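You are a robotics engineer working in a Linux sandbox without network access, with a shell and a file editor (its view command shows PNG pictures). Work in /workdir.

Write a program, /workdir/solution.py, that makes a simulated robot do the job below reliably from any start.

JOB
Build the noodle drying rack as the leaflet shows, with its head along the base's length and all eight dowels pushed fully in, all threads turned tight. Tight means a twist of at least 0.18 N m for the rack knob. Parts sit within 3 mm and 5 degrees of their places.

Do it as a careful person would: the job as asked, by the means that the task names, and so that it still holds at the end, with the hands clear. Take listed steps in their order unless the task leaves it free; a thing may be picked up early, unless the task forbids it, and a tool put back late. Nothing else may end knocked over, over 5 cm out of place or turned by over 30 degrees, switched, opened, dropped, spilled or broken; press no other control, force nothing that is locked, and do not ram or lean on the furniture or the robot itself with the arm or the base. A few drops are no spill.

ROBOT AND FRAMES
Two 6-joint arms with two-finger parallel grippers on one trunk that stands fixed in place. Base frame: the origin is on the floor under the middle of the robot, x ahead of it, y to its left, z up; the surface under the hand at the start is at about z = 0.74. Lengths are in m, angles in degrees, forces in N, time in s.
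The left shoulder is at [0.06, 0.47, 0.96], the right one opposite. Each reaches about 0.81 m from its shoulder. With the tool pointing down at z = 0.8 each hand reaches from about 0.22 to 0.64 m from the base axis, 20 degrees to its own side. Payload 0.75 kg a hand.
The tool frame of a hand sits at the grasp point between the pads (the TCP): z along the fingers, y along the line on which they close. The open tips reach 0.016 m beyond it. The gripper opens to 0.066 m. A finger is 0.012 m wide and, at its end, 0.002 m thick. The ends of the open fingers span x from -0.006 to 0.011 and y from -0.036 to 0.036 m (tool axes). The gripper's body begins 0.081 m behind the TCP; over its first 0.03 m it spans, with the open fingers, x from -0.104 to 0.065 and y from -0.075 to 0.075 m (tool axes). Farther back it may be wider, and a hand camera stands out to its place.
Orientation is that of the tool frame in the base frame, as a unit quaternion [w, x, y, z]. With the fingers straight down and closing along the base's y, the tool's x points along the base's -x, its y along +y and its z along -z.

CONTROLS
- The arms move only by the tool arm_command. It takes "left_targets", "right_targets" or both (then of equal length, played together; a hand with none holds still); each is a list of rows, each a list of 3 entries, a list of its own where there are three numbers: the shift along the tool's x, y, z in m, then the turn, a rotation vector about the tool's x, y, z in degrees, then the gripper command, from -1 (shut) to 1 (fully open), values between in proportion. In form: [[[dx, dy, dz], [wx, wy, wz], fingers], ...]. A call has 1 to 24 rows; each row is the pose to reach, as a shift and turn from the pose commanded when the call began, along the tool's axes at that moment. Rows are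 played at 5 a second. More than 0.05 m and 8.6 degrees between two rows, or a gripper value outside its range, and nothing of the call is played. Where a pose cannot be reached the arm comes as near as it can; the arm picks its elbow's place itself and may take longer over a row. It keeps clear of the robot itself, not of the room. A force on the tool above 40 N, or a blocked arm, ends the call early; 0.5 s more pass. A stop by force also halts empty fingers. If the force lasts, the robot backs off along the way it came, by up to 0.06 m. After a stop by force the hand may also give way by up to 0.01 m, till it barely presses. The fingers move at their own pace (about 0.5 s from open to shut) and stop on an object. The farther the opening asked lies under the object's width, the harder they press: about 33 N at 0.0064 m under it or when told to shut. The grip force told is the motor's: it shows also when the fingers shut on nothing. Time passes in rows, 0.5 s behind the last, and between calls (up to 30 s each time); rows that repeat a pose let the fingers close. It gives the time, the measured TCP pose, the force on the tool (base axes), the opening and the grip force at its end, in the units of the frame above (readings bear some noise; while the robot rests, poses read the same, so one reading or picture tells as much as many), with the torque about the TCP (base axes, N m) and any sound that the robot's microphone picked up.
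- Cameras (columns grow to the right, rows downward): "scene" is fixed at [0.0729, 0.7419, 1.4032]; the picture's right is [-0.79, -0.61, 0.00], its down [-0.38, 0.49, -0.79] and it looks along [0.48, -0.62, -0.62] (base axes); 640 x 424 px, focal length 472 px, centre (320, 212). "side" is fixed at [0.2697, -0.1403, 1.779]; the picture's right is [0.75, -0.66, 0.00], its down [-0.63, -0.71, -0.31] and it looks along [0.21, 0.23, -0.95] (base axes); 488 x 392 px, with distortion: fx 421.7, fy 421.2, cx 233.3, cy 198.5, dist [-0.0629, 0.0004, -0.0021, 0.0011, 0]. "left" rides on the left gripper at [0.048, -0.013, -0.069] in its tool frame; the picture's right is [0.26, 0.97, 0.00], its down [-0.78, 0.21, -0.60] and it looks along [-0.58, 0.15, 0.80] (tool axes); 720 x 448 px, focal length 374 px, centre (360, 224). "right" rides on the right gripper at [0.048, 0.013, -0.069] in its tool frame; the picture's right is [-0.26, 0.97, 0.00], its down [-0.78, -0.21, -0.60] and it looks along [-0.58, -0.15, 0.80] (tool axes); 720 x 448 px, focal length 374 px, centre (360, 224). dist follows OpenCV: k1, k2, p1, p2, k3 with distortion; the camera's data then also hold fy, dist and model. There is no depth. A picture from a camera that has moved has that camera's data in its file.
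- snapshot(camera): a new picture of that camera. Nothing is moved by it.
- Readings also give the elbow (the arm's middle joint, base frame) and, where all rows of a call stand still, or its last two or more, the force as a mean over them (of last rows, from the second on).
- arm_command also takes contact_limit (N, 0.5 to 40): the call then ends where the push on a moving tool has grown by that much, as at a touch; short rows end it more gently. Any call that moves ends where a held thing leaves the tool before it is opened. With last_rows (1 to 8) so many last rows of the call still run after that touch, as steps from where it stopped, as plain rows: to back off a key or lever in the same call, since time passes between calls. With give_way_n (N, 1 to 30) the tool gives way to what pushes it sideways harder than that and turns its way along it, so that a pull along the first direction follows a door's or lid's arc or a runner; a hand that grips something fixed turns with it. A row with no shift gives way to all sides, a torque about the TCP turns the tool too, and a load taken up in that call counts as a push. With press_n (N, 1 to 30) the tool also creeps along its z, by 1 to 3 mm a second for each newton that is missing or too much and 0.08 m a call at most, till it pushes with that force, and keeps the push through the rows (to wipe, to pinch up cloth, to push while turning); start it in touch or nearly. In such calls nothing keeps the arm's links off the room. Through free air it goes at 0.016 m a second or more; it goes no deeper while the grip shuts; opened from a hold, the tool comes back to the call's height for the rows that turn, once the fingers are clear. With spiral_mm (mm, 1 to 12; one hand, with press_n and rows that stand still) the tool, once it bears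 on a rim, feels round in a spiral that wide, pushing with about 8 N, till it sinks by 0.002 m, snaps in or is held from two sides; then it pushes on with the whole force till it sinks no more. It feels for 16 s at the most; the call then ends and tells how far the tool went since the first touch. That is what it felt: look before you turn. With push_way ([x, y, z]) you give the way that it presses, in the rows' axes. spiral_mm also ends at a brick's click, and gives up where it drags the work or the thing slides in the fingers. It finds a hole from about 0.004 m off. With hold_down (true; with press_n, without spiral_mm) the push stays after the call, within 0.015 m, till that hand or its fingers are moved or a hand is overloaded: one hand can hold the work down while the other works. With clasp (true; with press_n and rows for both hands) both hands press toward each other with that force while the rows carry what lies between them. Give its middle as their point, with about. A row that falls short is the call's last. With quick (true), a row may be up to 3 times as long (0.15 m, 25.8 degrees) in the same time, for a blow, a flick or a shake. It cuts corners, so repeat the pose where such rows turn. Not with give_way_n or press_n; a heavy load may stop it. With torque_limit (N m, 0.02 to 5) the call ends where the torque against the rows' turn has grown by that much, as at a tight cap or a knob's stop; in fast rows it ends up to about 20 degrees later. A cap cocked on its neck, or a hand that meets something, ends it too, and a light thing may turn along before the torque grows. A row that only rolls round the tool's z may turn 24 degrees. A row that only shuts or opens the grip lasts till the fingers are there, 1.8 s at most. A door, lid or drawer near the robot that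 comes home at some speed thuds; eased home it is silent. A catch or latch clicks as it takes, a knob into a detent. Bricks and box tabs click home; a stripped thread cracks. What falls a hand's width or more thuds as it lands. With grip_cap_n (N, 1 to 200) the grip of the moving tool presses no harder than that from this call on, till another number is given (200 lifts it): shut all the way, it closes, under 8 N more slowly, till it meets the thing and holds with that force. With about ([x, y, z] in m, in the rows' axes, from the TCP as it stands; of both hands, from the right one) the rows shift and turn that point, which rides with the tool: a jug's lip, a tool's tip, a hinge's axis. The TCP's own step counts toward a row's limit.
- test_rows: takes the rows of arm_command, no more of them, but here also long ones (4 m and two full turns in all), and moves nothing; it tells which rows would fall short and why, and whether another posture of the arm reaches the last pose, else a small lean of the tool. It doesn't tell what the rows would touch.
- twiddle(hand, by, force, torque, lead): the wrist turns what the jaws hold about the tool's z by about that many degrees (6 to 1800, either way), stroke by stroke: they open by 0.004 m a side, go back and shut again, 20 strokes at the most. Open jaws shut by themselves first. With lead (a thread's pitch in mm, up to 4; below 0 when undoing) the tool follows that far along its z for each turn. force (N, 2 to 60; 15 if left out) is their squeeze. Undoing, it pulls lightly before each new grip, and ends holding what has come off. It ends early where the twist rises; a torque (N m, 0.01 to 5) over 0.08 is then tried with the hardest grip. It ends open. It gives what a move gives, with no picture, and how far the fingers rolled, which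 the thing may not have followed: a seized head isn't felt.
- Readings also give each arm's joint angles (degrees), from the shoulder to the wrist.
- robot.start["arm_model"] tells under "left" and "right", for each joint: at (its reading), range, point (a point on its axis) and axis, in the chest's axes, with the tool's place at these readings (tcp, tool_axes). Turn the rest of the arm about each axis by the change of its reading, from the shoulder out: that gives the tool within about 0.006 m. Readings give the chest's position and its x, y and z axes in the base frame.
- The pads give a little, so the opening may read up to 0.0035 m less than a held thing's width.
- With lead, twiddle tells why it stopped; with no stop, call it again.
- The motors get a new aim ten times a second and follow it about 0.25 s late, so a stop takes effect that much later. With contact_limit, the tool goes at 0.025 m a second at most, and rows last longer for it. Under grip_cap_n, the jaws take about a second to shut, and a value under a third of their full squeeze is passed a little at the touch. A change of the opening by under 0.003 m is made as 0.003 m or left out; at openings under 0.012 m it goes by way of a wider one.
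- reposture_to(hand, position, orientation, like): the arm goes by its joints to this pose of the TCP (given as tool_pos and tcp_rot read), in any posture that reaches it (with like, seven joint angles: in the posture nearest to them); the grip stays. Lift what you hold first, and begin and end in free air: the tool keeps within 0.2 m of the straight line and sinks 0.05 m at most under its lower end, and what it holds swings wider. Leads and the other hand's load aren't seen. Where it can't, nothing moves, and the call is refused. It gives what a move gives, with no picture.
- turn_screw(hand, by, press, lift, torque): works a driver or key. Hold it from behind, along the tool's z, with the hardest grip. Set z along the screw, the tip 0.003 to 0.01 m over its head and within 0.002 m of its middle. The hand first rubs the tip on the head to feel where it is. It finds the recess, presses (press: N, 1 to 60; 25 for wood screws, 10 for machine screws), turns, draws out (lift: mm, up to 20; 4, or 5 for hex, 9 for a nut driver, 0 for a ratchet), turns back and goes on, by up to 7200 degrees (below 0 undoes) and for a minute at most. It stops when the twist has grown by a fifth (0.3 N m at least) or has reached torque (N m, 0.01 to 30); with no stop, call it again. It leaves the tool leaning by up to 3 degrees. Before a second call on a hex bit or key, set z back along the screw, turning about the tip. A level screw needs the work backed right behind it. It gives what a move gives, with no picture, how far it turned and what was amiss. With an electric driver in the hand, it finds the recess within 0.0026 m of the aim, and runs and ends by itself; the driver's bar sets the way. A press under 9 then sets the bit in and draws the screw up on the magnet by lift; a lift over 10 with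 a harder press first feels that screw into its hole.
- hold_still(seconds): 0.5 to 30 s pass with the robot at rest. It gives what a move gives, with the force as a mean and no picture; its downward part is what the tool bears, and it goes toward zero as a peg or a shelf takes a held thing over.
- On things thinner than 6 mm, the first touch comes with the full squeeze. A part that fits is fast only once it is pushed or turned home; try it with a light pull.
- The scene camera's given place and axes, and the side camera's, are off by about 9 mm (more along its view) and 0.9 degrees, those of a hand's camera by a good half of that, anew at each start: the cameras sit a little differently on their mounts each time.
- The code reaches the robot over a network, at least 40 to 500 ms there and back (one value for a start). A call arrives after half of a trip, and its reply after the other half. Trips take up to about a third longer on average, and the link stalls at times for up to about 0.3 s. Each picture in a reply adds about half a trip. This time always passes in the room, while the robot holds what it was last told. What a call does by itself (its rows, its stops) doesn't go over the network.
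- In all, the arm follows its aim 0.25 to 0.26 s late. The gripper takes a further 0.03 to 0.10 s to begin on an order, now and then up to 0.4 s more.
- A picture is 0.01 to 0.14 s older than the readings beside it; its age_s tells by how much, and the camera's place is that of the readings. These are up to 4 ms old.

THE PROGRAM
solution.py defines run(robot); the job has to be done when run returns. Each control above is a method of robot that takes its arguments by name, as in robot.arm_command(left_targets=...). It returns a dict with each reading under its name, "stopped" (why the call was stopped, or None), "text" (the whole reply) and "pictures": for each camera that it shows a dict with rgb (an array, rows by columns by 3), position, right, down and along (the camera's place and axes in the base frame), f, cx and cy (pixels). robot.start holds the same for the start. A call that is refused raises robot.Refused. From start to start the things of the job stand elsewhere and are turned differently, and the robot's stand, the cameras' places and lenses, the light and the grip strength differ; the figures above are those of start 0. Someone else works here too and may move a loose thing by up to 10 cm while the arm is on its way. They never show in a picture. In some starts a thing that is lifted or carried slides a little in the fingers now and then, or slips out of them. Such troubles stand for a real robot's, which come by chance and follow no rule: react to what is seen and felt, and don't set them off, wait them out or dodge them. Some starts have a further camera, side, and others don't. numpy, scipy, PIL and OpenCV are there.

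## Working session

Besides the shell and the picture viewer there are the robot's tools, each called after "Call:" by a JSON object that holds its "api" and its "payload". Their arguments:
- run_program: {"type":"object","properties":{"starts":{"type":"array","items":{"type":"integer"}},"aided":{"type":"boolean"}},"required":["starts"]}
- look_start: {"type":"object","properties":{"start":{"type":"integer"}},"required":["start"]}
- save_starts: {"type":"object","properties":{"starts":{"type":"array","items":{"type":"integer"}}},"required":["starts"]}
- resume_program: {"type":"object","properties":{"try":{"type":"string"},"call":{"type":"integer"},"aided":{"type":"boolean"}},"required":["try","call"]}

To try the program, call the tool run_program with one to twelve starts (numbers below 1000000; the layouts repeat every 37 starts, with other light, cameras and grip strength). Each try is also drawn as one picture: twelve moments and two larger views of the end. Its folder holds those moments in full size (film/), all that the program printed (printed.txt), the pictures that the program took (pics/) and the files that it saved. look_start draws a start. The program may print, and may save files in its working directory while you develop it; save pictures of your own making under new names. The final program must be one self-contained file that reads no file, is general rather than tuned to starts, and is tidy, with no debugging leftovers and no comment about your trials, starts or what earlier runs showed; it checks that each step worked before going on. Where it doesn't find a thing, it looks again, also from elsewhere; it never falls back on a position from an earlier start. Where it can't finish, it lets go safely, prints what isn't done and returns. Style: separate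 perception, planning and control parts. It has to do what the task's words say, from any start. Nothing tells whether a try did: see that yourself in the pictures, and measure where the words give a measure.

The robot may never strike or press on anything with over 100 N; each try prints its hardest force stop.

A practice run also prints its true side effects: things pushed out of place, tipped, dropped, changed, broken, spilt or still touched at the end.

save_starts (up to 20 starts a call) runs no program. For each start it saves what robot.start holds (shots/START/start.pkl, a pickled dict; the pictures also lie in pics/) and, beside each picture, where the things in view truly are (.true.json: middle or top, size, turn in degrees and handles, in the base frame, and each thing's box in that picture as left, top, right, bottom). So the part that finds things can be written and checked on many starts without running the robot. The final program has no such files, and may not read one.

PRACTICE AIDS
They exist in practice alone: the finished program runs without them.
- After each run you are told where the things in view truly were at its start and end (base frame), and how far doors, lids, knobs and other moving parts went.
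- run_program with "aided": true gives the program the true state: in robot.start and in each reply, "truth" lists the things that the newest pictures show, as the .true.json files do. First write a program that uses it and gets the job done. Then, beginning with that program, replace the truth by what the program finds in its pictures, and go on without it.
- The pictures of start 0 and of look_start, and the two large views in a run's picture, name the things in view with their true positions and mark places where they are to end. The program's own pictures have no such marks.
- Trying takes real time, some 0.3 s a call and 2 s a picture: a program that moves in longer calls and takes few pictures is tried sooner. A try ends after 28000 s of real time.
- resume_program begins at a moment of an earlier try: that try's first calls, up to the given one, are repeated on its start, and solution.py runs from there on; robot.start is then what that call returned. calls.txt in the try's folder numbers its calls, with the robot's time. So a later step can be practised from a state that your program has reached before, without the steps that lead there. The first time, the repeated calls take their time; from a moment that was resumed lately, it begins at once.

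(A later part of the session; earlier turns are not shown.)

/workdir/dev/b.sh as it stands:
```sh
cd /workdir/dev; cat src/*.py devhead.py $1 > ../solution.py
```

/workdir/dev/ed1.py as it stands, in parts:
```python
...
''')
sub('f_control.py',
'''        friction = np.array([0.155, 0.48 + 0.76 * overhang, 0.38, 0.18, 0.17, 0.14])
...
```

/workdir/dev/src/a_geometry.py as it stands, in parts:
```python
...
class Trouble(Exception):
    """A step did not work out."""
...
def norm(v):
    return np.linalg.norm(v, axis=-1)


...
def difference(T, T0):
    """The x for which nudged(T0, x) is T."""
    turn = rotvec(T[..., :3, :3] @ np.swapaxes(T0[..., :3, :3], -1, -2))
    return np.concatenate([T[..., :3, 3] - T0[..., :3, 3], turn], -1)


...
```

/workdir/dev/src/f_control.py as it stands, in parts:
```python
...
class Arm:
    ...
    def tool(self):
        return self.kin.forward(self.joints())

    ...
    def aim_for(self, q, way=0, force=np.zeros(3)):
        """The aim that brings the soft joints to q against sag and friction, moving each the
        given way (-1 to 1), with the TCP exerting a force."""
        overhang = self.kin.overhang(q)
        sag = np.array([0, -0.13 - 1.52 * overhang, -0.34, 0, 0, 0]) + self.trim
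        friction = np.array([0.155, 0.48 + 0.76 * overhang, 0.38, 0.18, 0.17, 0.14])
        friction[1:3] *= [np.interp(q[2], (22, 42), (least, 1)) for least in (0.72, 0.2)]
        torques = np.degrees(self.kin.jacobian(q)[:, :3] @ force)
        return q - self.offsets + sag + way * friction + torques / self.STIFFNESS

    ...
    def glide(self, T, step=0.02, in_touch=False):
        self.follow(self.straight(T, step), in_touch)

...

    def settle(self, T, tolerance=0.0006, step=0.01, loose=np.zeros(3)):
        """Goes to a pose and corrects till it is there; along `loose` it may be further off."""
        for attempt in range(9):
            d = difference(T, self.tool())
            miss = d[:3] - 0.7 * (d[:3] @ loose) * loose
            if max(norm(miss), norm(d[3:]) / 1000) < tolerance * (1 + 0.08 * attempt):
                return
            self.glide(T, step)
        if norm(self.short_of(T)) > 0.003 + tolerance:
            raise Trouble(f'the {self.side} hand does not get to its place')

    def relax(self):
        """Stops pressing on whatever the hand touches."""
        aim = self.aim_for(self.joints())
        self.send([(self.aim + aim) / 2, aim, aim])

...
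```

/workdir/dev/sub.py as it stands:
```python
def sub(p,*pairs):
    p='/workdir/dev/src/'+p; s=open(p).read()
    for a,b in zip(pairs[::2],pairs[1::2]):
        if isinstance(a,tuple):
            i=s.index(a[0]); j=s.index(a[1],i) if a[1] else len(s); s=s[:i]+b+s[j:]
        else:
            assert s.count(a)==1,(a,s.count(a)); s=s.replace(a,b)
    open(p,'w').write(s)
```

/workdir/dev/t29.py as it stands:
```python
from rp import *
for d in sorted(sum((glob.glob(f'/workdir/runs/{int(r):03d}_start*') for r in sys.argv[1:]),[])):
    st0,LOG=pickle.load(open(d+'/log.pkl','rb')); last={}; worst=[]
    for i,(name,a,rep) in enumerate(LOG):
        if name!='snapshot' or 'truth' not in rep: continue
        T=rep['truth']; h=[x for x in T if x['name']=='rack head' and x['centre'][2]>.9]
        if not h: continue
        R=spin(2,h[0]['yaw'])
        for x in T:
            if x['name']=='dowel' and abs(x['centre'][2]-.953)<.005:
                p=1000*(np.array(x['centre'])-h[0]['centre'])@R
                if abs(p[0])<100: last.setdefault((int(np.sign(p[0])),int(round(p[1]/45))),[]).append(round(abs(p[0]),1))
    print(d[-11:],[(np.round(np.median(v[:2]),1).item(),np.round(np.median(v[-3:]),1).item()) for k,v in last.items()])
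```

```bash
cd /workdir/dev; cat > ed4.py <<'E'
from sub import sub
sub('f_control.py',
'''        friction[1:3] *= [np.interp(q[2], (22, 42), (least, 1)) for least in (0.72, 0.2)]
''','',
('    def settle(','    def relax('),
'''    def settle(self, T, tolerance=0.0006, step=0.01, loose=np.zeros(3)):
        """Goes to a pose and corrects till it is there; along `loose` it may be further off.
        A nearly stretched arm comes to rest less exactly, so the tolerance widens by and by."""
        for allowed in np.r_[tolerance * np.linspace(1, 1.65, 9), tolerance + np.linspace(0.0015, 0.004, 6)]:
            d = difference(T, self.tool())
            miss = d[:3] - 0.7 * (d[:3] @ loose) * loose
            if max(norm(miss), norm(d[3:]) / 1000) < allowed:
                return
            self.glide(T, step)
        raise Trouble(f'the {self.side} hand does not get to its place')

''')
E
python ed4.py; sh b.sh e3.py; grep -n "settle" src/g_job.py
```

```text
150:                arm.settle(goal, tolerance, step, loose * tool[:3, 2])
199:        arm.settle(shifted(spot, 0.012 * EZ) @ inv(thing.local), 0.002)
253:        part.holder.settle(seat.aim(seat.hover) @ inv(part.local), 0.002)
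254:        part.holder.settle(seat.aim(seat.depth + 0.004) @ inv(part.local), step=0.005, loose=seat.way)
335:            arm.settle(backed(over_knob(arm, head.T, 8), 0.03), 0.0015)
336:            arm.settle(tool, 0.0008, 0.006)
371:            backer.settle(shifted(tool, 0.007 * seat.way), 0.002)
372:            backer.settle(tool, 0.001, 0.003)
```

```bash
cd /workdir/dev; python - <<'E'
from sub import sub
sub('f_control.py','miss = d[:3] - 0.7 * (d[:3] @ loose) * loose','miss = d[:3] - np.clip(d[:3] @ loose, -0.0022, 0.0022) * loose')
E
sh b.sh e3.py; OMP_NUM_THREADS=1 python off.py 3 | cut -c1-200
```

```text
3 pL1 aside:head hR1 aside:knob kL0 slidebL(0.38,-0.08,14) hR1 kL2 dL1 dL1 dL1 dL0 dR0 dR1 dR0 dR0 [264, 2981] 11s
```

Call:
{"api": "run_program", "payload": {"starts": [64,65,66,67,68,69,70,71,72,73,74,75], "aided": true}}

```text
start 64: the program ran to its end; ended at 1515 s after 685 calls; force stops 0; side effects: none; picture: runs/049_start64/film.png
truly, at the start (base frame, m): rack base middle [0.528, -0.065, 0.757], turned -4.0 degrees; rack post middle [0.392, 0.238, 0.755], turned 107.0 degrees; rack head middle [0.341, -0.261, 0.755], turned -6.0 degrees; dowel middle [0.483, 0.186, 0.764], turned -86.0 degrees; dowel middle [0.521, 0.189, 0.764], turned -86.0 degrees; dowel middle [0.559, 0.191, 0.764], turned -86.0 degrees; dowel middle [0.597, 0.194, 0.764], turned -86.0 degrees; dowel middle [0.56, -0.333, 0.764], turned -116.0 degrees; dowel middle [0.596, -0.35, 0.764], turned -116.0 degrees; dowel middle [0.63, -0.367, 0.764], turned -116.0 degrees; dowel middle [0.664, -0.384, 0.764], turned -116.0 degrees; rack knob middle [0.494, -0.208, 0.753], turned 80.0 degrees; dowel rest middle [0.539, 0.19, 0.751], turned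 -86.0 degrees
truly, at the end (base frame, m): rack base middle [0.415, -0.097, 0.757], turned -67.0 degrees; rack post middle [0.415, -0.097, 0.865], turned 23.0 degrees; rack head middle [0.415, -0.097, 0.955], turned -68.0 degrees; dowel middle [0.303, -0.052, 0.953], turned -69.0 degrees; dowel middle [0.417, -0.007, 0.953], turned -68.0 degrees; dowel middle [0.351, -0.033, 0.953], turned -69.0 degrees; dowel middle [0.468, 0.013, 0.953], turned -70.0 degrees; dowel middle [0.365, -0.206, 0.953], turned -68.0 degrees; dowel middle [0.414, -0.187, 0.953], turned -67.0 degrees; dowel middle [0.527, -0.142, 0.953], turned -68.0 degrees; dowel middle [0.479, -0.161, 0.953], turned -68.0 degrees; rack knob middle [0.415, -0.097, 0.983], turned 77.0 degrees
calls 685 real 1487 the base within reach: the knob is not where it was | The rack is built. |

start 65: the program ran to its end; ended at 1387 s after 643 calls; force stops 0; side effects: none; picture: runs/049_start65/film.png
truly, at the start (base frame, m): rack base middle [0.494, 0.019, 0.757], turned 6.0 degrees; rack post middle [0.331, 0.22, 0.755], turned 92.0 degrees; rack head middle [0.325, -0.309, 0.755], turned -171.0 degrees; dowel middle [0.39, 0.33, 0.764], turned -94.0 degrees; dowel middle [0.428, 0.328, 0.764], turned -94.0 degrees; dowel middle [0.466, 0.325, 0.764], turned -94.0 degrees; dowel middle [0.504, 0.323, 0.764], turned -94.0 degrees; dowel middle [0.449, -0.289, 0.764], turned -105.0 degrees; dowel middle [0.488, -0.3, 0.764], turned -105.0 degrees; dowel middle [0.524, -0.31, 0.764], turned -105.0 degrees; dowel middle [0.561, -0.32, 0.764], turned -105.0 degrees; rack knob middle [0.362, -0.142, 0.753], turned -115.0 degrees; dowel rest middle [0.446, 0.327, 0.751], turned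 -94.0 degrees; dowel rest middle [0.505, -0.305, 0.751], turned -105.0 degrees
truly, at the end (base frame, m): rack base middle [0.346, -0.062, 0.757], turned 78.0 degrees; rack post middle [0.346, -0.062, 0.865], turned -12.0 degrees; rack head middle [0.346, -0.062, 0.955], turned 78.0 degrees; dowel middle [0.278, 0.037, 0.953], turned -103.0 degrees; dowel middle [0.398, 0.012, 0.953], turned -102.0 degrees; dowel middle [0.448, 0.001, 0.953], turned -101.0 degrees; dowel middle [0.329, 0.026, 0.953], turned -103.0 degrees; dowel middle [0.243, -0.125, 0.953], turned -102.0 degrees; dowel middle [0.414, -0.162, 0.953], turned -103.0 degrees; dowel middle [0.363, -0.151, 0.953], turned -103.0 degrees; dowel middle [0.294, -0.136, 0.953], turned -101.0 degrees; rack knob middle [0.346, -0.062, 0.983], turned -152.0 degrees; dowel rest middle [0.448, 0.326, 0.751], turned -94.0 degrees
calls 643 real 1417 The rack is built. |

start 66: the program ran to its end; ended at 1423 s after 650 calls; force stops 0; side effects: none; picture: runs/049_start66/film.png
truly, at the start (base frame, m): rack base middle [0.431, 0.003, 0.757], turned 82.0 degrees; rack post middle [0.325, 0.314, 0.755], turned 86.0 degrees; rack head middle [0.339, -0.39, 0.755], turned 167.0 degrees; dowel middle [0.4, 0.287, 0.764], turned -106.0 degrees; dowel middle [0.437, 0.276, 0.764], turned -106.0 degrees; dowel middle [0.473, 0.266, 0.764], turned -106.0 degrees; dowel middle [0.51, 0.255, 0.764], turned -106.0 degrees; dowel middle [0.458, -0.287, 0.764], turned -76.0 degrees; dowel middle [0.497, -0.277, 0.764], turned -76.0 degrees; dowel middle [0.533, -0.268, 0.764], turned -76.0 degrees; dowel middle [0.57, -0.26, 0.764], turned -76.0 degrees; rack knob middle [0.508, -0.132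, 0.753], turned -109.0 degrees; dowel rest middle [0.454, 0.271, 0.751], turned -106.0 degrees; dowel rest middle [0.514, -0.273, 0.751], turned -76.0 degrees
truly, at the end (base frame, m): rack base middle [0.345, -0.059, 0.757], turned 80.0 degrees; rack post middle [0.345, -0.058, 0.865], turned -100.0 degrees; rack head middle [0.345, -0.059, 0.955], turned 80.0 degrees; dowel middle [0.444, 0.009, 0.953], turned -99.0 degrees; dowel middle [0.392, 0.018, 0.953], turned -98.0 degrees; dowel middle [0.322, 0.03, 0.953], turned -99.0 degrees; dowel middle [0.272, 0.038, 0.953], turned -100.0 degrees; dowel middle [0.417, -0.155, 0.953], turned -100.0 degrees; dowel middle [0.367, -0.147, 0.953], turned -99.0 degrees; dowel middle [0.294, -0.134, 0.953], turned -101.0 degrees; dowel middle [0.244, -0.126, 0.953], turned -99.0 degrees; rack knob middle [0.345, -0.058, 0.983], turned -100.0 degrees
calls 650 real 1443 The rack is built. |

start 67: the program ran to its end; ended at 1454 s after 698 calls; force stops 0; side effects: none; picture: runs/049_start67/film.png
truly, at the start (base frame, m): rack base middle [0.589, -0.032, 0.757], turned 179.0 degrees; rack post middle [0.317, 0.132, 0.755], turned 91.0 degrees; rack head middle [0.367, -0.346, 0.755], turned 159.0 degrees; dowel middle [0.486, 0.246, 0.764], turned -92.0 degrees; dowel middle [0.524, 0.245, 0.764], turned -92.0 degrees; dowel middle [0.562, 0.243, 0.764], turned -92.0 degrees; dowel middle [0.6, 0.242, 0.764], turned -92.0 degrees; dowel middle [0.529, -0.259, 0.764], turned -104.0 degrees; dowel middle [0.568, -0.269, 0.764], turned -104.0 degrees; dowel middle [0.605, -0.278, 0.764], turned -104.0 degrees; dowel middle [0.642, -0.287, 0.764], turned -104.0 degrees; rack knob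 middle [0.411, -0.077, 0.753], turned 17.0 degrees; dowel rest middle [0.542, 0.244, 0.751], turned -92.0 degrees
truly, at the end (base frame, m): rack base middle [0.382, -0.055, 0.757], turned -94.0 degrees; rack post middle [0.382, -0.055, 0.865], turned 176.0 degrees; rack head middle [0.382, -0.055, 0.955], turned 85.0 degrees; dowel middle [0.354, 0.031, 0.953], turned -95.0 degrees; dowel middle [0.302, 0.035, 0.953], turned -95.0 degrees; dowel middle [0.427, 0.024, 0.953], turned -96.0 degrees; dowel middle [0.476, 0.02, 0.953], turned -94.0 degrees; dowel middle [0.463, -0.145, 0.953], turned -95.0 degrees; dowel middle [0.411, -0.141, 0.953], turned -95.0 degrees; dowel middle [0.288, -0.131, 0.953], turned -95.0 degrees; dowel middle [0.34, -0.135, 0.953], turned -94.0 degrees; rack knob middle [0.382, -0.055, 0.983], turned 103.0 degrees
calls 698 real 1484 the post into the base: the post did not go in | dowel 2 into the right side: the dowel did not go into its hole | The rack is built. |

start 68: the program ran to its end; ended at 1552 s after 679 calls; force stops 0; side effects: none; picture: runs/049_start68/film.png
truly, at the start (base frame, m): rack base middle [0.519, 0.03, 0.757], turned 99.0 degrees; rack post middle [0.375, 0.219, 0.755], turned 90.0 degrees; rack head middle [0.351, -0.251, 0.755], turned -154.0 degrees; dowel middle [0.475, 0.22, 0.764], turned -85.0 degrees; dowel middle [0.513, 0.224, 0.764], turned -85.0 degrees; dowel middle [0.551, 0.227, 0.764], turned -85.0 degrees; dowel middle [0.589, 0.23, 0.764], turned -85.0 degrees; dowel middle [0.513, -0.307, 0.764], turned -119.0 degrees; dowel middle [0.548, -0.326, 0.764], turned -119.0 degrees; dowel middle [0.581, -0.345, 0.764], turned -119.0 degrees; dowel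 middle [0.614, -0.363, 0.764], turned -119.0 degrees; rack knob middle [0.318, 0.199, 0.753], turned 104.0 degrees; dowel rest middle [0.531, 0.225, 0.751], turned -85.0 degrees
truly, at the end (base frame, m): rack base middle [0.383, -0.073, 0.757], turned 85.0 degrees; rack post middle [0.383, -0.073, 0.865], turned -94.0 degrees; rack head middle [0.383, -0.073, 0.955], turned -95.0 degrees; dowel middle [0.479, 0.003, 0.953], turned -96.0 degrees; dowel middle [0.424, 0.007, 0.953], turned -93.0 degrees; dowel middle [0.353, 0.013, 0.953], turned -94.0 degrees; dowel middle [0.302, 0.017, 0.953], turned -95.0 degrees; dowel middle [0.412, -0.158, 0.953], turned -95.0 degrees; dowel middle [0.463, -0.163, 0.953], turned -95.0 degrees; dowel middle [0.289, -0.149, 0.953], turned -94.0 degrees; dowel middle [0.341, -0.153, 0.953], turned -94.0 degrees; rack knob middle [0.383, -0.073, 0.983], turned 121.0 degrees
calls 679 real 1561 dowel 1 into the left side: the dowel did not go into its hole | The rack is built. |

start 69: the program ran to its end; ended at 1454 s after 633 calls; force stops 0; side effects: none; picture: runs/049_start69/film.png
truly, at the start (base frame, m): rack base middle [0.537, 0.025, 0.757], turned -93.0 degrees; rack post middle [0.371, 0.23, 0.755], turned 91.0 degrees; rack head middle [0.377, -0.212, 0.755], turned 5.0 degrees; dowel middle [0.478, 0.33, 0.764], turned -116.0 degrees; dowel middle [0.512, 0.314, 0.764], turned -116.0 degrees; dowel middle [0.547, 0.298, 0.764], turned -116.0 degrees; dowel middle [0.581, 0.281, 0.764], turned -116.0 degrees; dowel middle [0.487, -0.245, 0.764], turned -97.0 degrees; dowel middle [0.526, -0.25, 0.764], turned -97.0 degrees; dowel middle [0.564, -0.255, 0.764], turned -97.0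 degrees; dowel middle [0.602, -0.26, 0.764], turned -97.0 degrees; rack knob middle [0.307, 0.226, 0.753], turned -45.0 degrees; dowel rest middle [0.529, 0.306, 0.751], turned -116.0 degrees; dowel rest middle [0.544, -0.253, 0.751], turned -97.0 degrees
truly, at the end (base frame, m): rack base middle [0.389, -0.082, 0.757], turned -69.0 degrees; rack post middle [0.389, -0.082, 0.865], turned 20.0 degrees; rack head middle [0.389, -0.082, 0.955], turned -70.0 degrees; dowel middle [0.395, 0.009, 0.953], turned 110.0 degrees; dowel middle [0.328, -0.015, 0.953], turned -71.0 degrees; dowel middle [0.279, -0.033, 0.953], turned 109.0 degrees; dowel middle [0.443, 0.026, 0.953], turned 111.0 degrees; dowel middle [0.384, -0.172, 0.953], turned -70.0 degrees; dowel middle [0.45, -0.148, 0.953], turned -71.0 degrees; dowel middle [0.499, -0.13, 0.953], turned -71.0 degrees; dowel middle [0.335, -0.19, 0.953], turned -70.0 degrees; rack knob middle [0.389, -0.082, 0.983], turned -9.0 degrees
calls 633 real 1476 The rack is built. |

start 70: the program ran to its end; ended at 1715 s after 693 calls; force stops 0; side effects: none; picture: runs/049_start70/film.png
truly, at the start (base frame, m): rack base middle [0.58, 0.117, 0.757], turned -3.0 degrees; rack post middle [0.352, 0.209, 0.755], turned 84.0 degrees; rack head middle [0.342, -0.183, 0.755], turned -170.0 degrees; dowel middle [0.503, 0.314, 0.764], turned -60.0 degrees; dowel middle [0.536, 0.333, 0.764], turned -60.0 degrees; dowel middle [0.569, 0.352, 0.764], turned -60.0 degrees; dowel middle [0.602, 0.371, 0.764], turned -60.0 degrees; dowel middle [0.486, -0.192, 0.764], turned -101.0 degrees; dowel middle [0.525, -0.199, 0.764], turned -101.0 degrees; dowel middle [0.563, -0.206, 0.764],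 turned -101.0 degrees; dowel middle [0.6, -0.213, 0.764], turned -101.0 degrees; rack knob middle [0.589, -0.08, 0.753], turned 114.0 degrees; dowel rest middle [0.552, 0.342, 0.751], turned -60.0 degrees; dowel rest middle [0.543, -0.203, 0.751], turned -101.0 degrees
truly, at the end (base frame, m): rack base middle [0.377, 0.079, 0.757], turned -94.0 degrees; rack post middle [0.377, 0.079, 0.865], turned -93.0 degrees; rack head middle [0.377, 0.079, 0.955], turned -93.0 degrees; dowel middle [0.295, 0.167, 0.953], turned -94.0 degrees; dowel middle [0.347, 0.164, 0.953], turned -94.0 degrees; dowel middle [0.42, 0.16, 0.953], turned -95.0 degrees; dowel middle [0.469, 0.158, 0.953], turned -93.0 degrees; dowel middle [0.285, 0.001, 0.953], turned -93.0 degrees; dowel middle [0.338, -0.002, 0.953], turned -92.0 degrees; dowel middle [0.46, -0.008, 0.953], turned -93.0 degrees; dowel middle [0.41, -0.005, 0.953], turned -92.0 degrees; rack knob middle [0.377, 0.079, 0.983], turned 132.0 degrees
calls 693 real 1671 the base within reach: the base is not where it was | The rack is built. |

start 71: the program ran to its end; ended at 1390 s after 674 calls; force stops 0; side effects: none; picture: runs/049_start71/film.png
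truly, at the start (base frame, m): rack base middle [0.46, -0.006, 0.757], turned -145.0 degrees; rack post middle [0.372, 0.31, 0.755], turned 92.0 degrees; rack head middle [0.291, -0.081, 0.755], turned -180.0 degrees; dowel middle [0.472, 0.279, 0.764], turned -81.0 degrees; dowel middle [0.51, 0.285, 0.764], turned -81.0 degrees; dowel middle [0.547, 0.291, 0.764], turned -81.0 degrees; dowel middle [0.585, 0.297, 0.764], turned -81.0 degrees; dowel middle [0.458, -0.301, 0.764], turned -98.0 degrees; dowel middle [0.497, -0.306, 0.764], turned -98.0 degrees; dowel middle [0.535, -0.312, 0.764], turned -98.0 degrees; dowel middle [0.572, -0.317, 0.764], turned -98.0 degrees; rack knob middle [0.307, 0.234, 0.753], turned 113.0 degrees; dowel rest middle [0.528, 0.288, 0.751], turned -81.0 degrees; dowel rest middle [0.515, -0.309, 0.751], turned -98.0 degrees
truly, at the end (base frame, m): rack base middle [0.347, -0.049, 0.757], turned -99.0 degrees; rack post middle [0.347, -0.049, 0.865], turned -9.0 degrees; rack head middle [0.347, -0.049, 0.955], turned 81.0 degrees; dowel middle [0.447, 0.02, 0.953], turned -99.0 degrees; dowel middle [0.394, 0.028, 0.953], turned -98.0 degrees; dowel middle [0.274, 0.047, 0.953], turned -100.0 degrees; dowel middle [0.326, 0.039, 0.953], turned -100.0 degrees; dowel middle [0.422, -0.145, 0.953], turned -98.0 degrees; dowel middle [0.299, -0.126, 0.953], turned -98.0 degrees; dowel middle [0.37, -0.137, 0.953], turned -99.0 degrees; dowel middle [0.249, -0.118, 0.953], turned -98.0 degrees; rack knob middle [0.347, -0.049, 0.983], turned 121.0 degrees
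calls 674 real 1425 the head onto the post: the head seems to have been moved | The rack is built. |

start 72: the program ran to its end; ended at 1461 s after 682 calls; force stops 0; side effects: none; picture: runs/049_start72/film.png
truly, at the start (base frame, m): rack base middle [0.402, 0.062, 0.757], turned -88.0 degrees; rack post middle [0.291, 0.301, 0.755], turned 92.0 degrees; rack head middle [0.322, -0.166, 0.755], turned 8.0 degrees; dowel middle [0.392, 0.273, 0.764], turned -81.0 degrees; dowel middle [0.43, 0.279, 0.764], turned -81.0 degrees; dowel middle [0.467, 0.285, 0.764], turned -81.0 degrees; dowel middle [0.505, 0.291, 0.764], turned -81.0 degrees; dowel middle [0.42, -0.267, 0.764], turned -103.0 degrees; dowel middle [0.459, -0.275, 0.764], turned -103.0 degrees; dowel middle [0.496, -0.284, 0.764], turned -103.0 degrees; dowel middle [0.533, -0.292, 0.764], turned -103.0 degrees; rack knob middle [0.459, -0.125, 0.753], turned 58.0 degrees; dowel rest middle [0.448, 0.282, 0.751], turned -81.0 degrees; dowel rest middle [0.476, -0.279, 0.751], turned -103.0 degrees
truly, at the end (base frame, m): rack base middle [0.35, -0.047, 0.757], turned -90.0 degrees; rack post middle [0.35, -0.047, 0.865], turned -90.0 degrees; rack head middle [0.35, -0.048, 0.955], turned -90.0 degrees; dowel middle [0.263, 0.036, 0.953], turned -91.0 degrees; dowel middle [0.386, 0.035, 0.953], turned -90.0 degrees; dowel middle [0.436, 0.035, 0.953], turned -89.0 degrees; dowel middle [0.315, 0.036, 0.953], turned -91.0 degrees; dowel middle [0.262, -0.13, 0.953], turned -90.0 degrees; dowel middle [0.437, -0.131, 0.953], turned -91.0 degrees; dowel middle [0.313, -0.131, 0.953], turned -90.0 degrees; dowel middle [0.386, -0.131, 0.953], turned -90.0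 degrees; rack knob middle [0.35, -0.047, 0.983], turned -41.0 degrees; dowel rest middle [0.449, 0.282, 0.751], turned -81.0 degrees
calls 682 real 1453 The rack is built. |

start 73: the program ran to its end; ended at 1618 s after 678 calls; force stops 0; side effects: none; picture: runs/049_start73/film.png
truly, at the start (base frame, m): rack base middle [0.512, -0.071, 0.757], turned 21.0 degrees; rack post middle [0.345, 0.21, 0.755], turned 99.0 degrees; rack head middle [0.352, -0.383, 0.755], turned 7.0 degrees; dowel middle [0.454, 0.22, 0.764], turned -124.0 degrees; dowel middle [0.485, 0.199, 0.764], turned -124.0 degrees; dowel middle [0.517, 0.178, 0.764], turned -124.0 degrees; dowel middle [0.548, 0.157, 0.764], turned -124.0 degrees; dowel middle [0.461, -0.412, 0.764], turned -92.0 degrees; dowel middle [0.5, -0.413, 0.764], turned -92.0 degrees; dowel middle [0.538, -0.414, 0.764], turned -92.0 degrees; dowel middle [0.576, -0.415, 0.764], turned -92.0 degrees; rack knob middle [0.31, -0.013, 0.753], turned -154.0 degrees; dowel rest middle [0.5, 0.189, 0.751], turned -124.0 degrees; dowel rest middle [0.518, -0.413, 0.751], turned -92.0 degrees; leaflet middle [0.749, -0.131, 0.873], turned -86.0 degrees
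truly, at the end (base frame, m): rack base middle [0.349, -0.052, 0.757], turned 79.0 degrees; rack post middle [0.349, -0.052, 0.865], turned -10.0 degrees; rack head middle [0.349, -0.052, 0.955], turned -101.0 degrees; dowel middle [0.45, 0.014, 0.953], turned -100.0 degrees; dowel middle [0.279, 0.046, 0.953], turned 79.0 degrees; dowel middle [0.331, 0.037, 0.953], turned 78.0 degrees; dowel middle [0.402, 0.023, 0.953], turned 78.0 degrees; dowel middle [0.248, -0.117, 0.953], turned -100.0 degrees; dowel middle [0.298, -0.127, 0.953], turned -101.0 degrees; dowel middle [0.368, -0.14, 0.953], turned -101.0 degrees; dowel middle [0.419, -0.15, 0.953], turned -101.0 degrees; rack knob middle [0.349, -0.052, 0.983], turned 171.0 degrees; dowel rest middle [0.519, -0.414, 0.751], turned -91.0 degrees
calls 678 real 1597 the head onto the post: the head seems to have been moved | The rack is built. |

start 74: the program ran to its end; ended at 1479 s after 708 calls; force stops 0; side effects: none; picture: runs/049_start74/film.png
truly, at the start (base frame, m): rack base middle [0.478, 0.086, 0.757], turned -163.0 degrees; rack post middle [0.399, 0.37, 0.755], turned 90.0 degrees; rack head middle [0.366, -0.191, 0.755], turned 4.0 degrees; dowel middle [0.456, 0.342, 0.764], turned -88.0 degrees; dowel middle [0.494, 0.343, 0.764], turned -88.0 degrees; dowel middle [0.532, 0.345, 0.764], turned -88.0 degrees; dowel middle [0.57, 0.346, 0.764], turned -88.0 degrees; dowel middle [0.56, -0.248, 0.764], turned -60.0 degrees; dowel middle [0.594, -0.228, 0.764], turned -60.0 degrees; dowel middle [0.627, -0.209, 0.764], turned -60.0 degrees; dowel middle [0.66, -0.19, 0.764], turned -60.0 degrees; rack knob middle [0.314, 0.091, 0.753], turned 6.0 degrees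; dowel rest middle [0.512, 0.344, 0.751], turned -88.0 degrees
truly, at the end (base frame, m): rack base middle [0.384, -0.076, 0.757], turned -96.0 degrees; rack post middle [0.384, -0.076, 0.865], turned -6.0 degrees; rack head middle [0.384, -0.076, 0.955], turned -97.0 degrees; dowel middle [0.481, -0.005, 0.953], turned -96.0 degrees; dowel middle [0.428, 0.002, 0.953], turned -96.0 degrees; dowel middle [0.359, 0.011, 0.953], turned -97.0 degrees; dowel middle [0.308, 0.017, 0.953], turned -98.0 degrees; dowel middle [0.337, -0.154, 0.953], turned -98.0 degrees; dowel middle [0.409, -0.163, 0.953], turned 82.0 degrees; dowel middle [0.287, -0.147, 0.953], turned 83.0 degrees; dowel middle [0.46, -0.17, 0.953], turned -98.0 degrees; rack knob middle [0.384, -0.076, 0.983], turned 42.0 degrees; dowel rest middle [0.513, 0.344, 0.751], turned -88.0 degrees
calls 708 real 1512 The rack is built. |

start 75: the program ran to its end; ended at 1530 s after 680 calls; force stops 0; side effects: none; picture: runs/049_start75/film.png
truly, at the start (base frame, m): rack base middle [0.552, 0.032, 0.757], turned 145.0 degrees; rack post middle [0.336, 0.145, 0.755], turned 95.0 degrees; rack head middle [0.381, -0.25, 0.755], turned 15.0 degrees; dowel middle [0.473, 0.305, 0.764], turned -86.0 degrees; dowel middle [0.511, 0.308, 0.764], turned -86.0 degrees; dowel middle [0.549, 0.31, 0.764], turned -86.0 degrees; dowel middle [0.587, 0.313, 0.764], turned -86.0 degrees; dowel middle [0.553, -0.255, 0.764], turned -103.0 degrees; dowel middle [0.592, -0.264, 0.764], turned -103.0 degrees; dowel middle [0.629, -0.272, 0.764], turned -103.0 degrees; dowel middle [0.666, -0.281, 0.764], turned -103.0 degrees; rack knob middle [0.335, -0.098, 0.753], turned 28.0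 degrees; dowel rest middle [0.529, 0.309, 0.751], turned -86.0 degrees
truly, at the end (base frame, m): rack base middle [0.392, -0.109, 0.757], turned 104.0 degrees; rack post middle [0.392, -0.109, 0.865], turned -75.0 degrees; rack head middle [0.392, -0.109, 0.955], turned -75.0 degrees; dowel middle [0.455, -0.007, 0.953], turned -74.0 degrees; dowel middle [0.407, -0.019, 0.953], turned -77.0 degrees; dowel middle [0.287, -0.051, 0.953], turned -76.0 degrees; dowel middle [0.336, -0.038, 0.953], turned -76.0 degrees; dowel middle [0.327, -0.212, 0.953], turned -76.0 degrees; dowel middle [0.376, -0.199, 0.953], turned -77.0 degrees; dowel middle [0.446, -0.181, 0.953], turned -77.0 degrees; dowel middle [0.497, -0.168, 0.953], turned -76.0 degrees; rack knob middle [0.392, -0.109, 0.983], turned -76.0 degrees
calls 680 real 1494 dowel 3 into the left side: the dowel did not go into its hole | The rack is built. |
```

```bash
cd /workdir/dev; export OMP_NUM_THREADS=1; python t29.py 49 2>&1 | tail -20; wc -l src/*.py
```

```text
049_start64 [(83.7, 83.7), (83.3, 83.3), (82.7, 82.7), (83.1, 82.1), (83.1, 82.3), (83.5, 83.1), (82.7, 83.3), (83.7, 83.7)]
049_start65 [(83.7, 82.7), (82.5, 82.5), (83.2, 83.2), (82.6, 82.8), (83.0, 83.0), (83.0, 83.2), (83.5, 83.5), (83.7, 83.7)]
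049_start66 [(84.2, 82.9), (84.0, 83.7), (83.4, 84.0), (82.4, 84.2), (82.5, 83.5), (82.5, 82.7), (83.0, 82.8), (82.0, 82.0)]
049_start67 [(82.2, 82.7), (83.3, 83.2), (82.5, 82.6), (83.5, 82.9), (83.0, 83.9), (83.4, 83.4), (83.1, 83.1), (82.6, 82.6)]
049_start68 [(82.2, 82.6), (83.1, 83.1), (83.1, 83.3), (82.5, 84.1), (82.1, 83.9), (83.1, 83.4), (83.2, 82.1), (82.7, 82.7)]
049_start69 [(83.1, 83.7), (83.8, 83.8), (82.6, 83.5), (83.4, 83.0), (83.0, 83.0), (82.9, 82.9), (83.2, 82.9), (82.7, 82.7)]
049_start70 [(82.8, 83.6), (83.8, 83.3), (83.7, 83.1), (82.4, 83.7), (83.3, 82.7), (83.7, 82.9), (82.6, 82.2), (82.5, 82.5)]
049_start71 [(83.2, 83.4), (83.6, 83.6), (82.6, 83.4), (83.0, 83.8), (82.6, 83.5), (82.6, 83.6), (83.3, 83.3), (83.1, 83.1)]
049_start72 [(83.5, 84.0), (84.0, 84.0), (83.0, 83.0), (82.5, 83.0), (83.5, 82.0), (83.6, 83.0), (84.0, 83.0), (83.0, 83.0)]
049_start73 [(83.7, 82.8), (83.5, 83.9), (83.4, 83.7), (83.0, 84.1), (83.0, 83.1), (82.4, 83.4), (82.3, 82.8), (82.8, 82.8)]
049_start74 [(83.8, 83.0), (82.8, 83.3), (82.8, 82.8), (83.0, 82.3), (83.1, 82.3), (82.9, 83.1), (82.8, 83.3), (84.0, 84.0)]
049_start75 [(82.4, 83.2), (83.2, 83.1), (82.7, 83.1), (82.6, 82.2), (83.3, 82.7), (82.7, 82.8), (83.2, 83.5), (84.2, 84.2)]
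   149 src/a_geometry.py
   379 src/b_models.py
   277 src/c_vision.py
   249 src/d_survey.py
   598 src/e_planning.py
   308 src/f_control.py
   505 src/g_job.py
  2465 total
```

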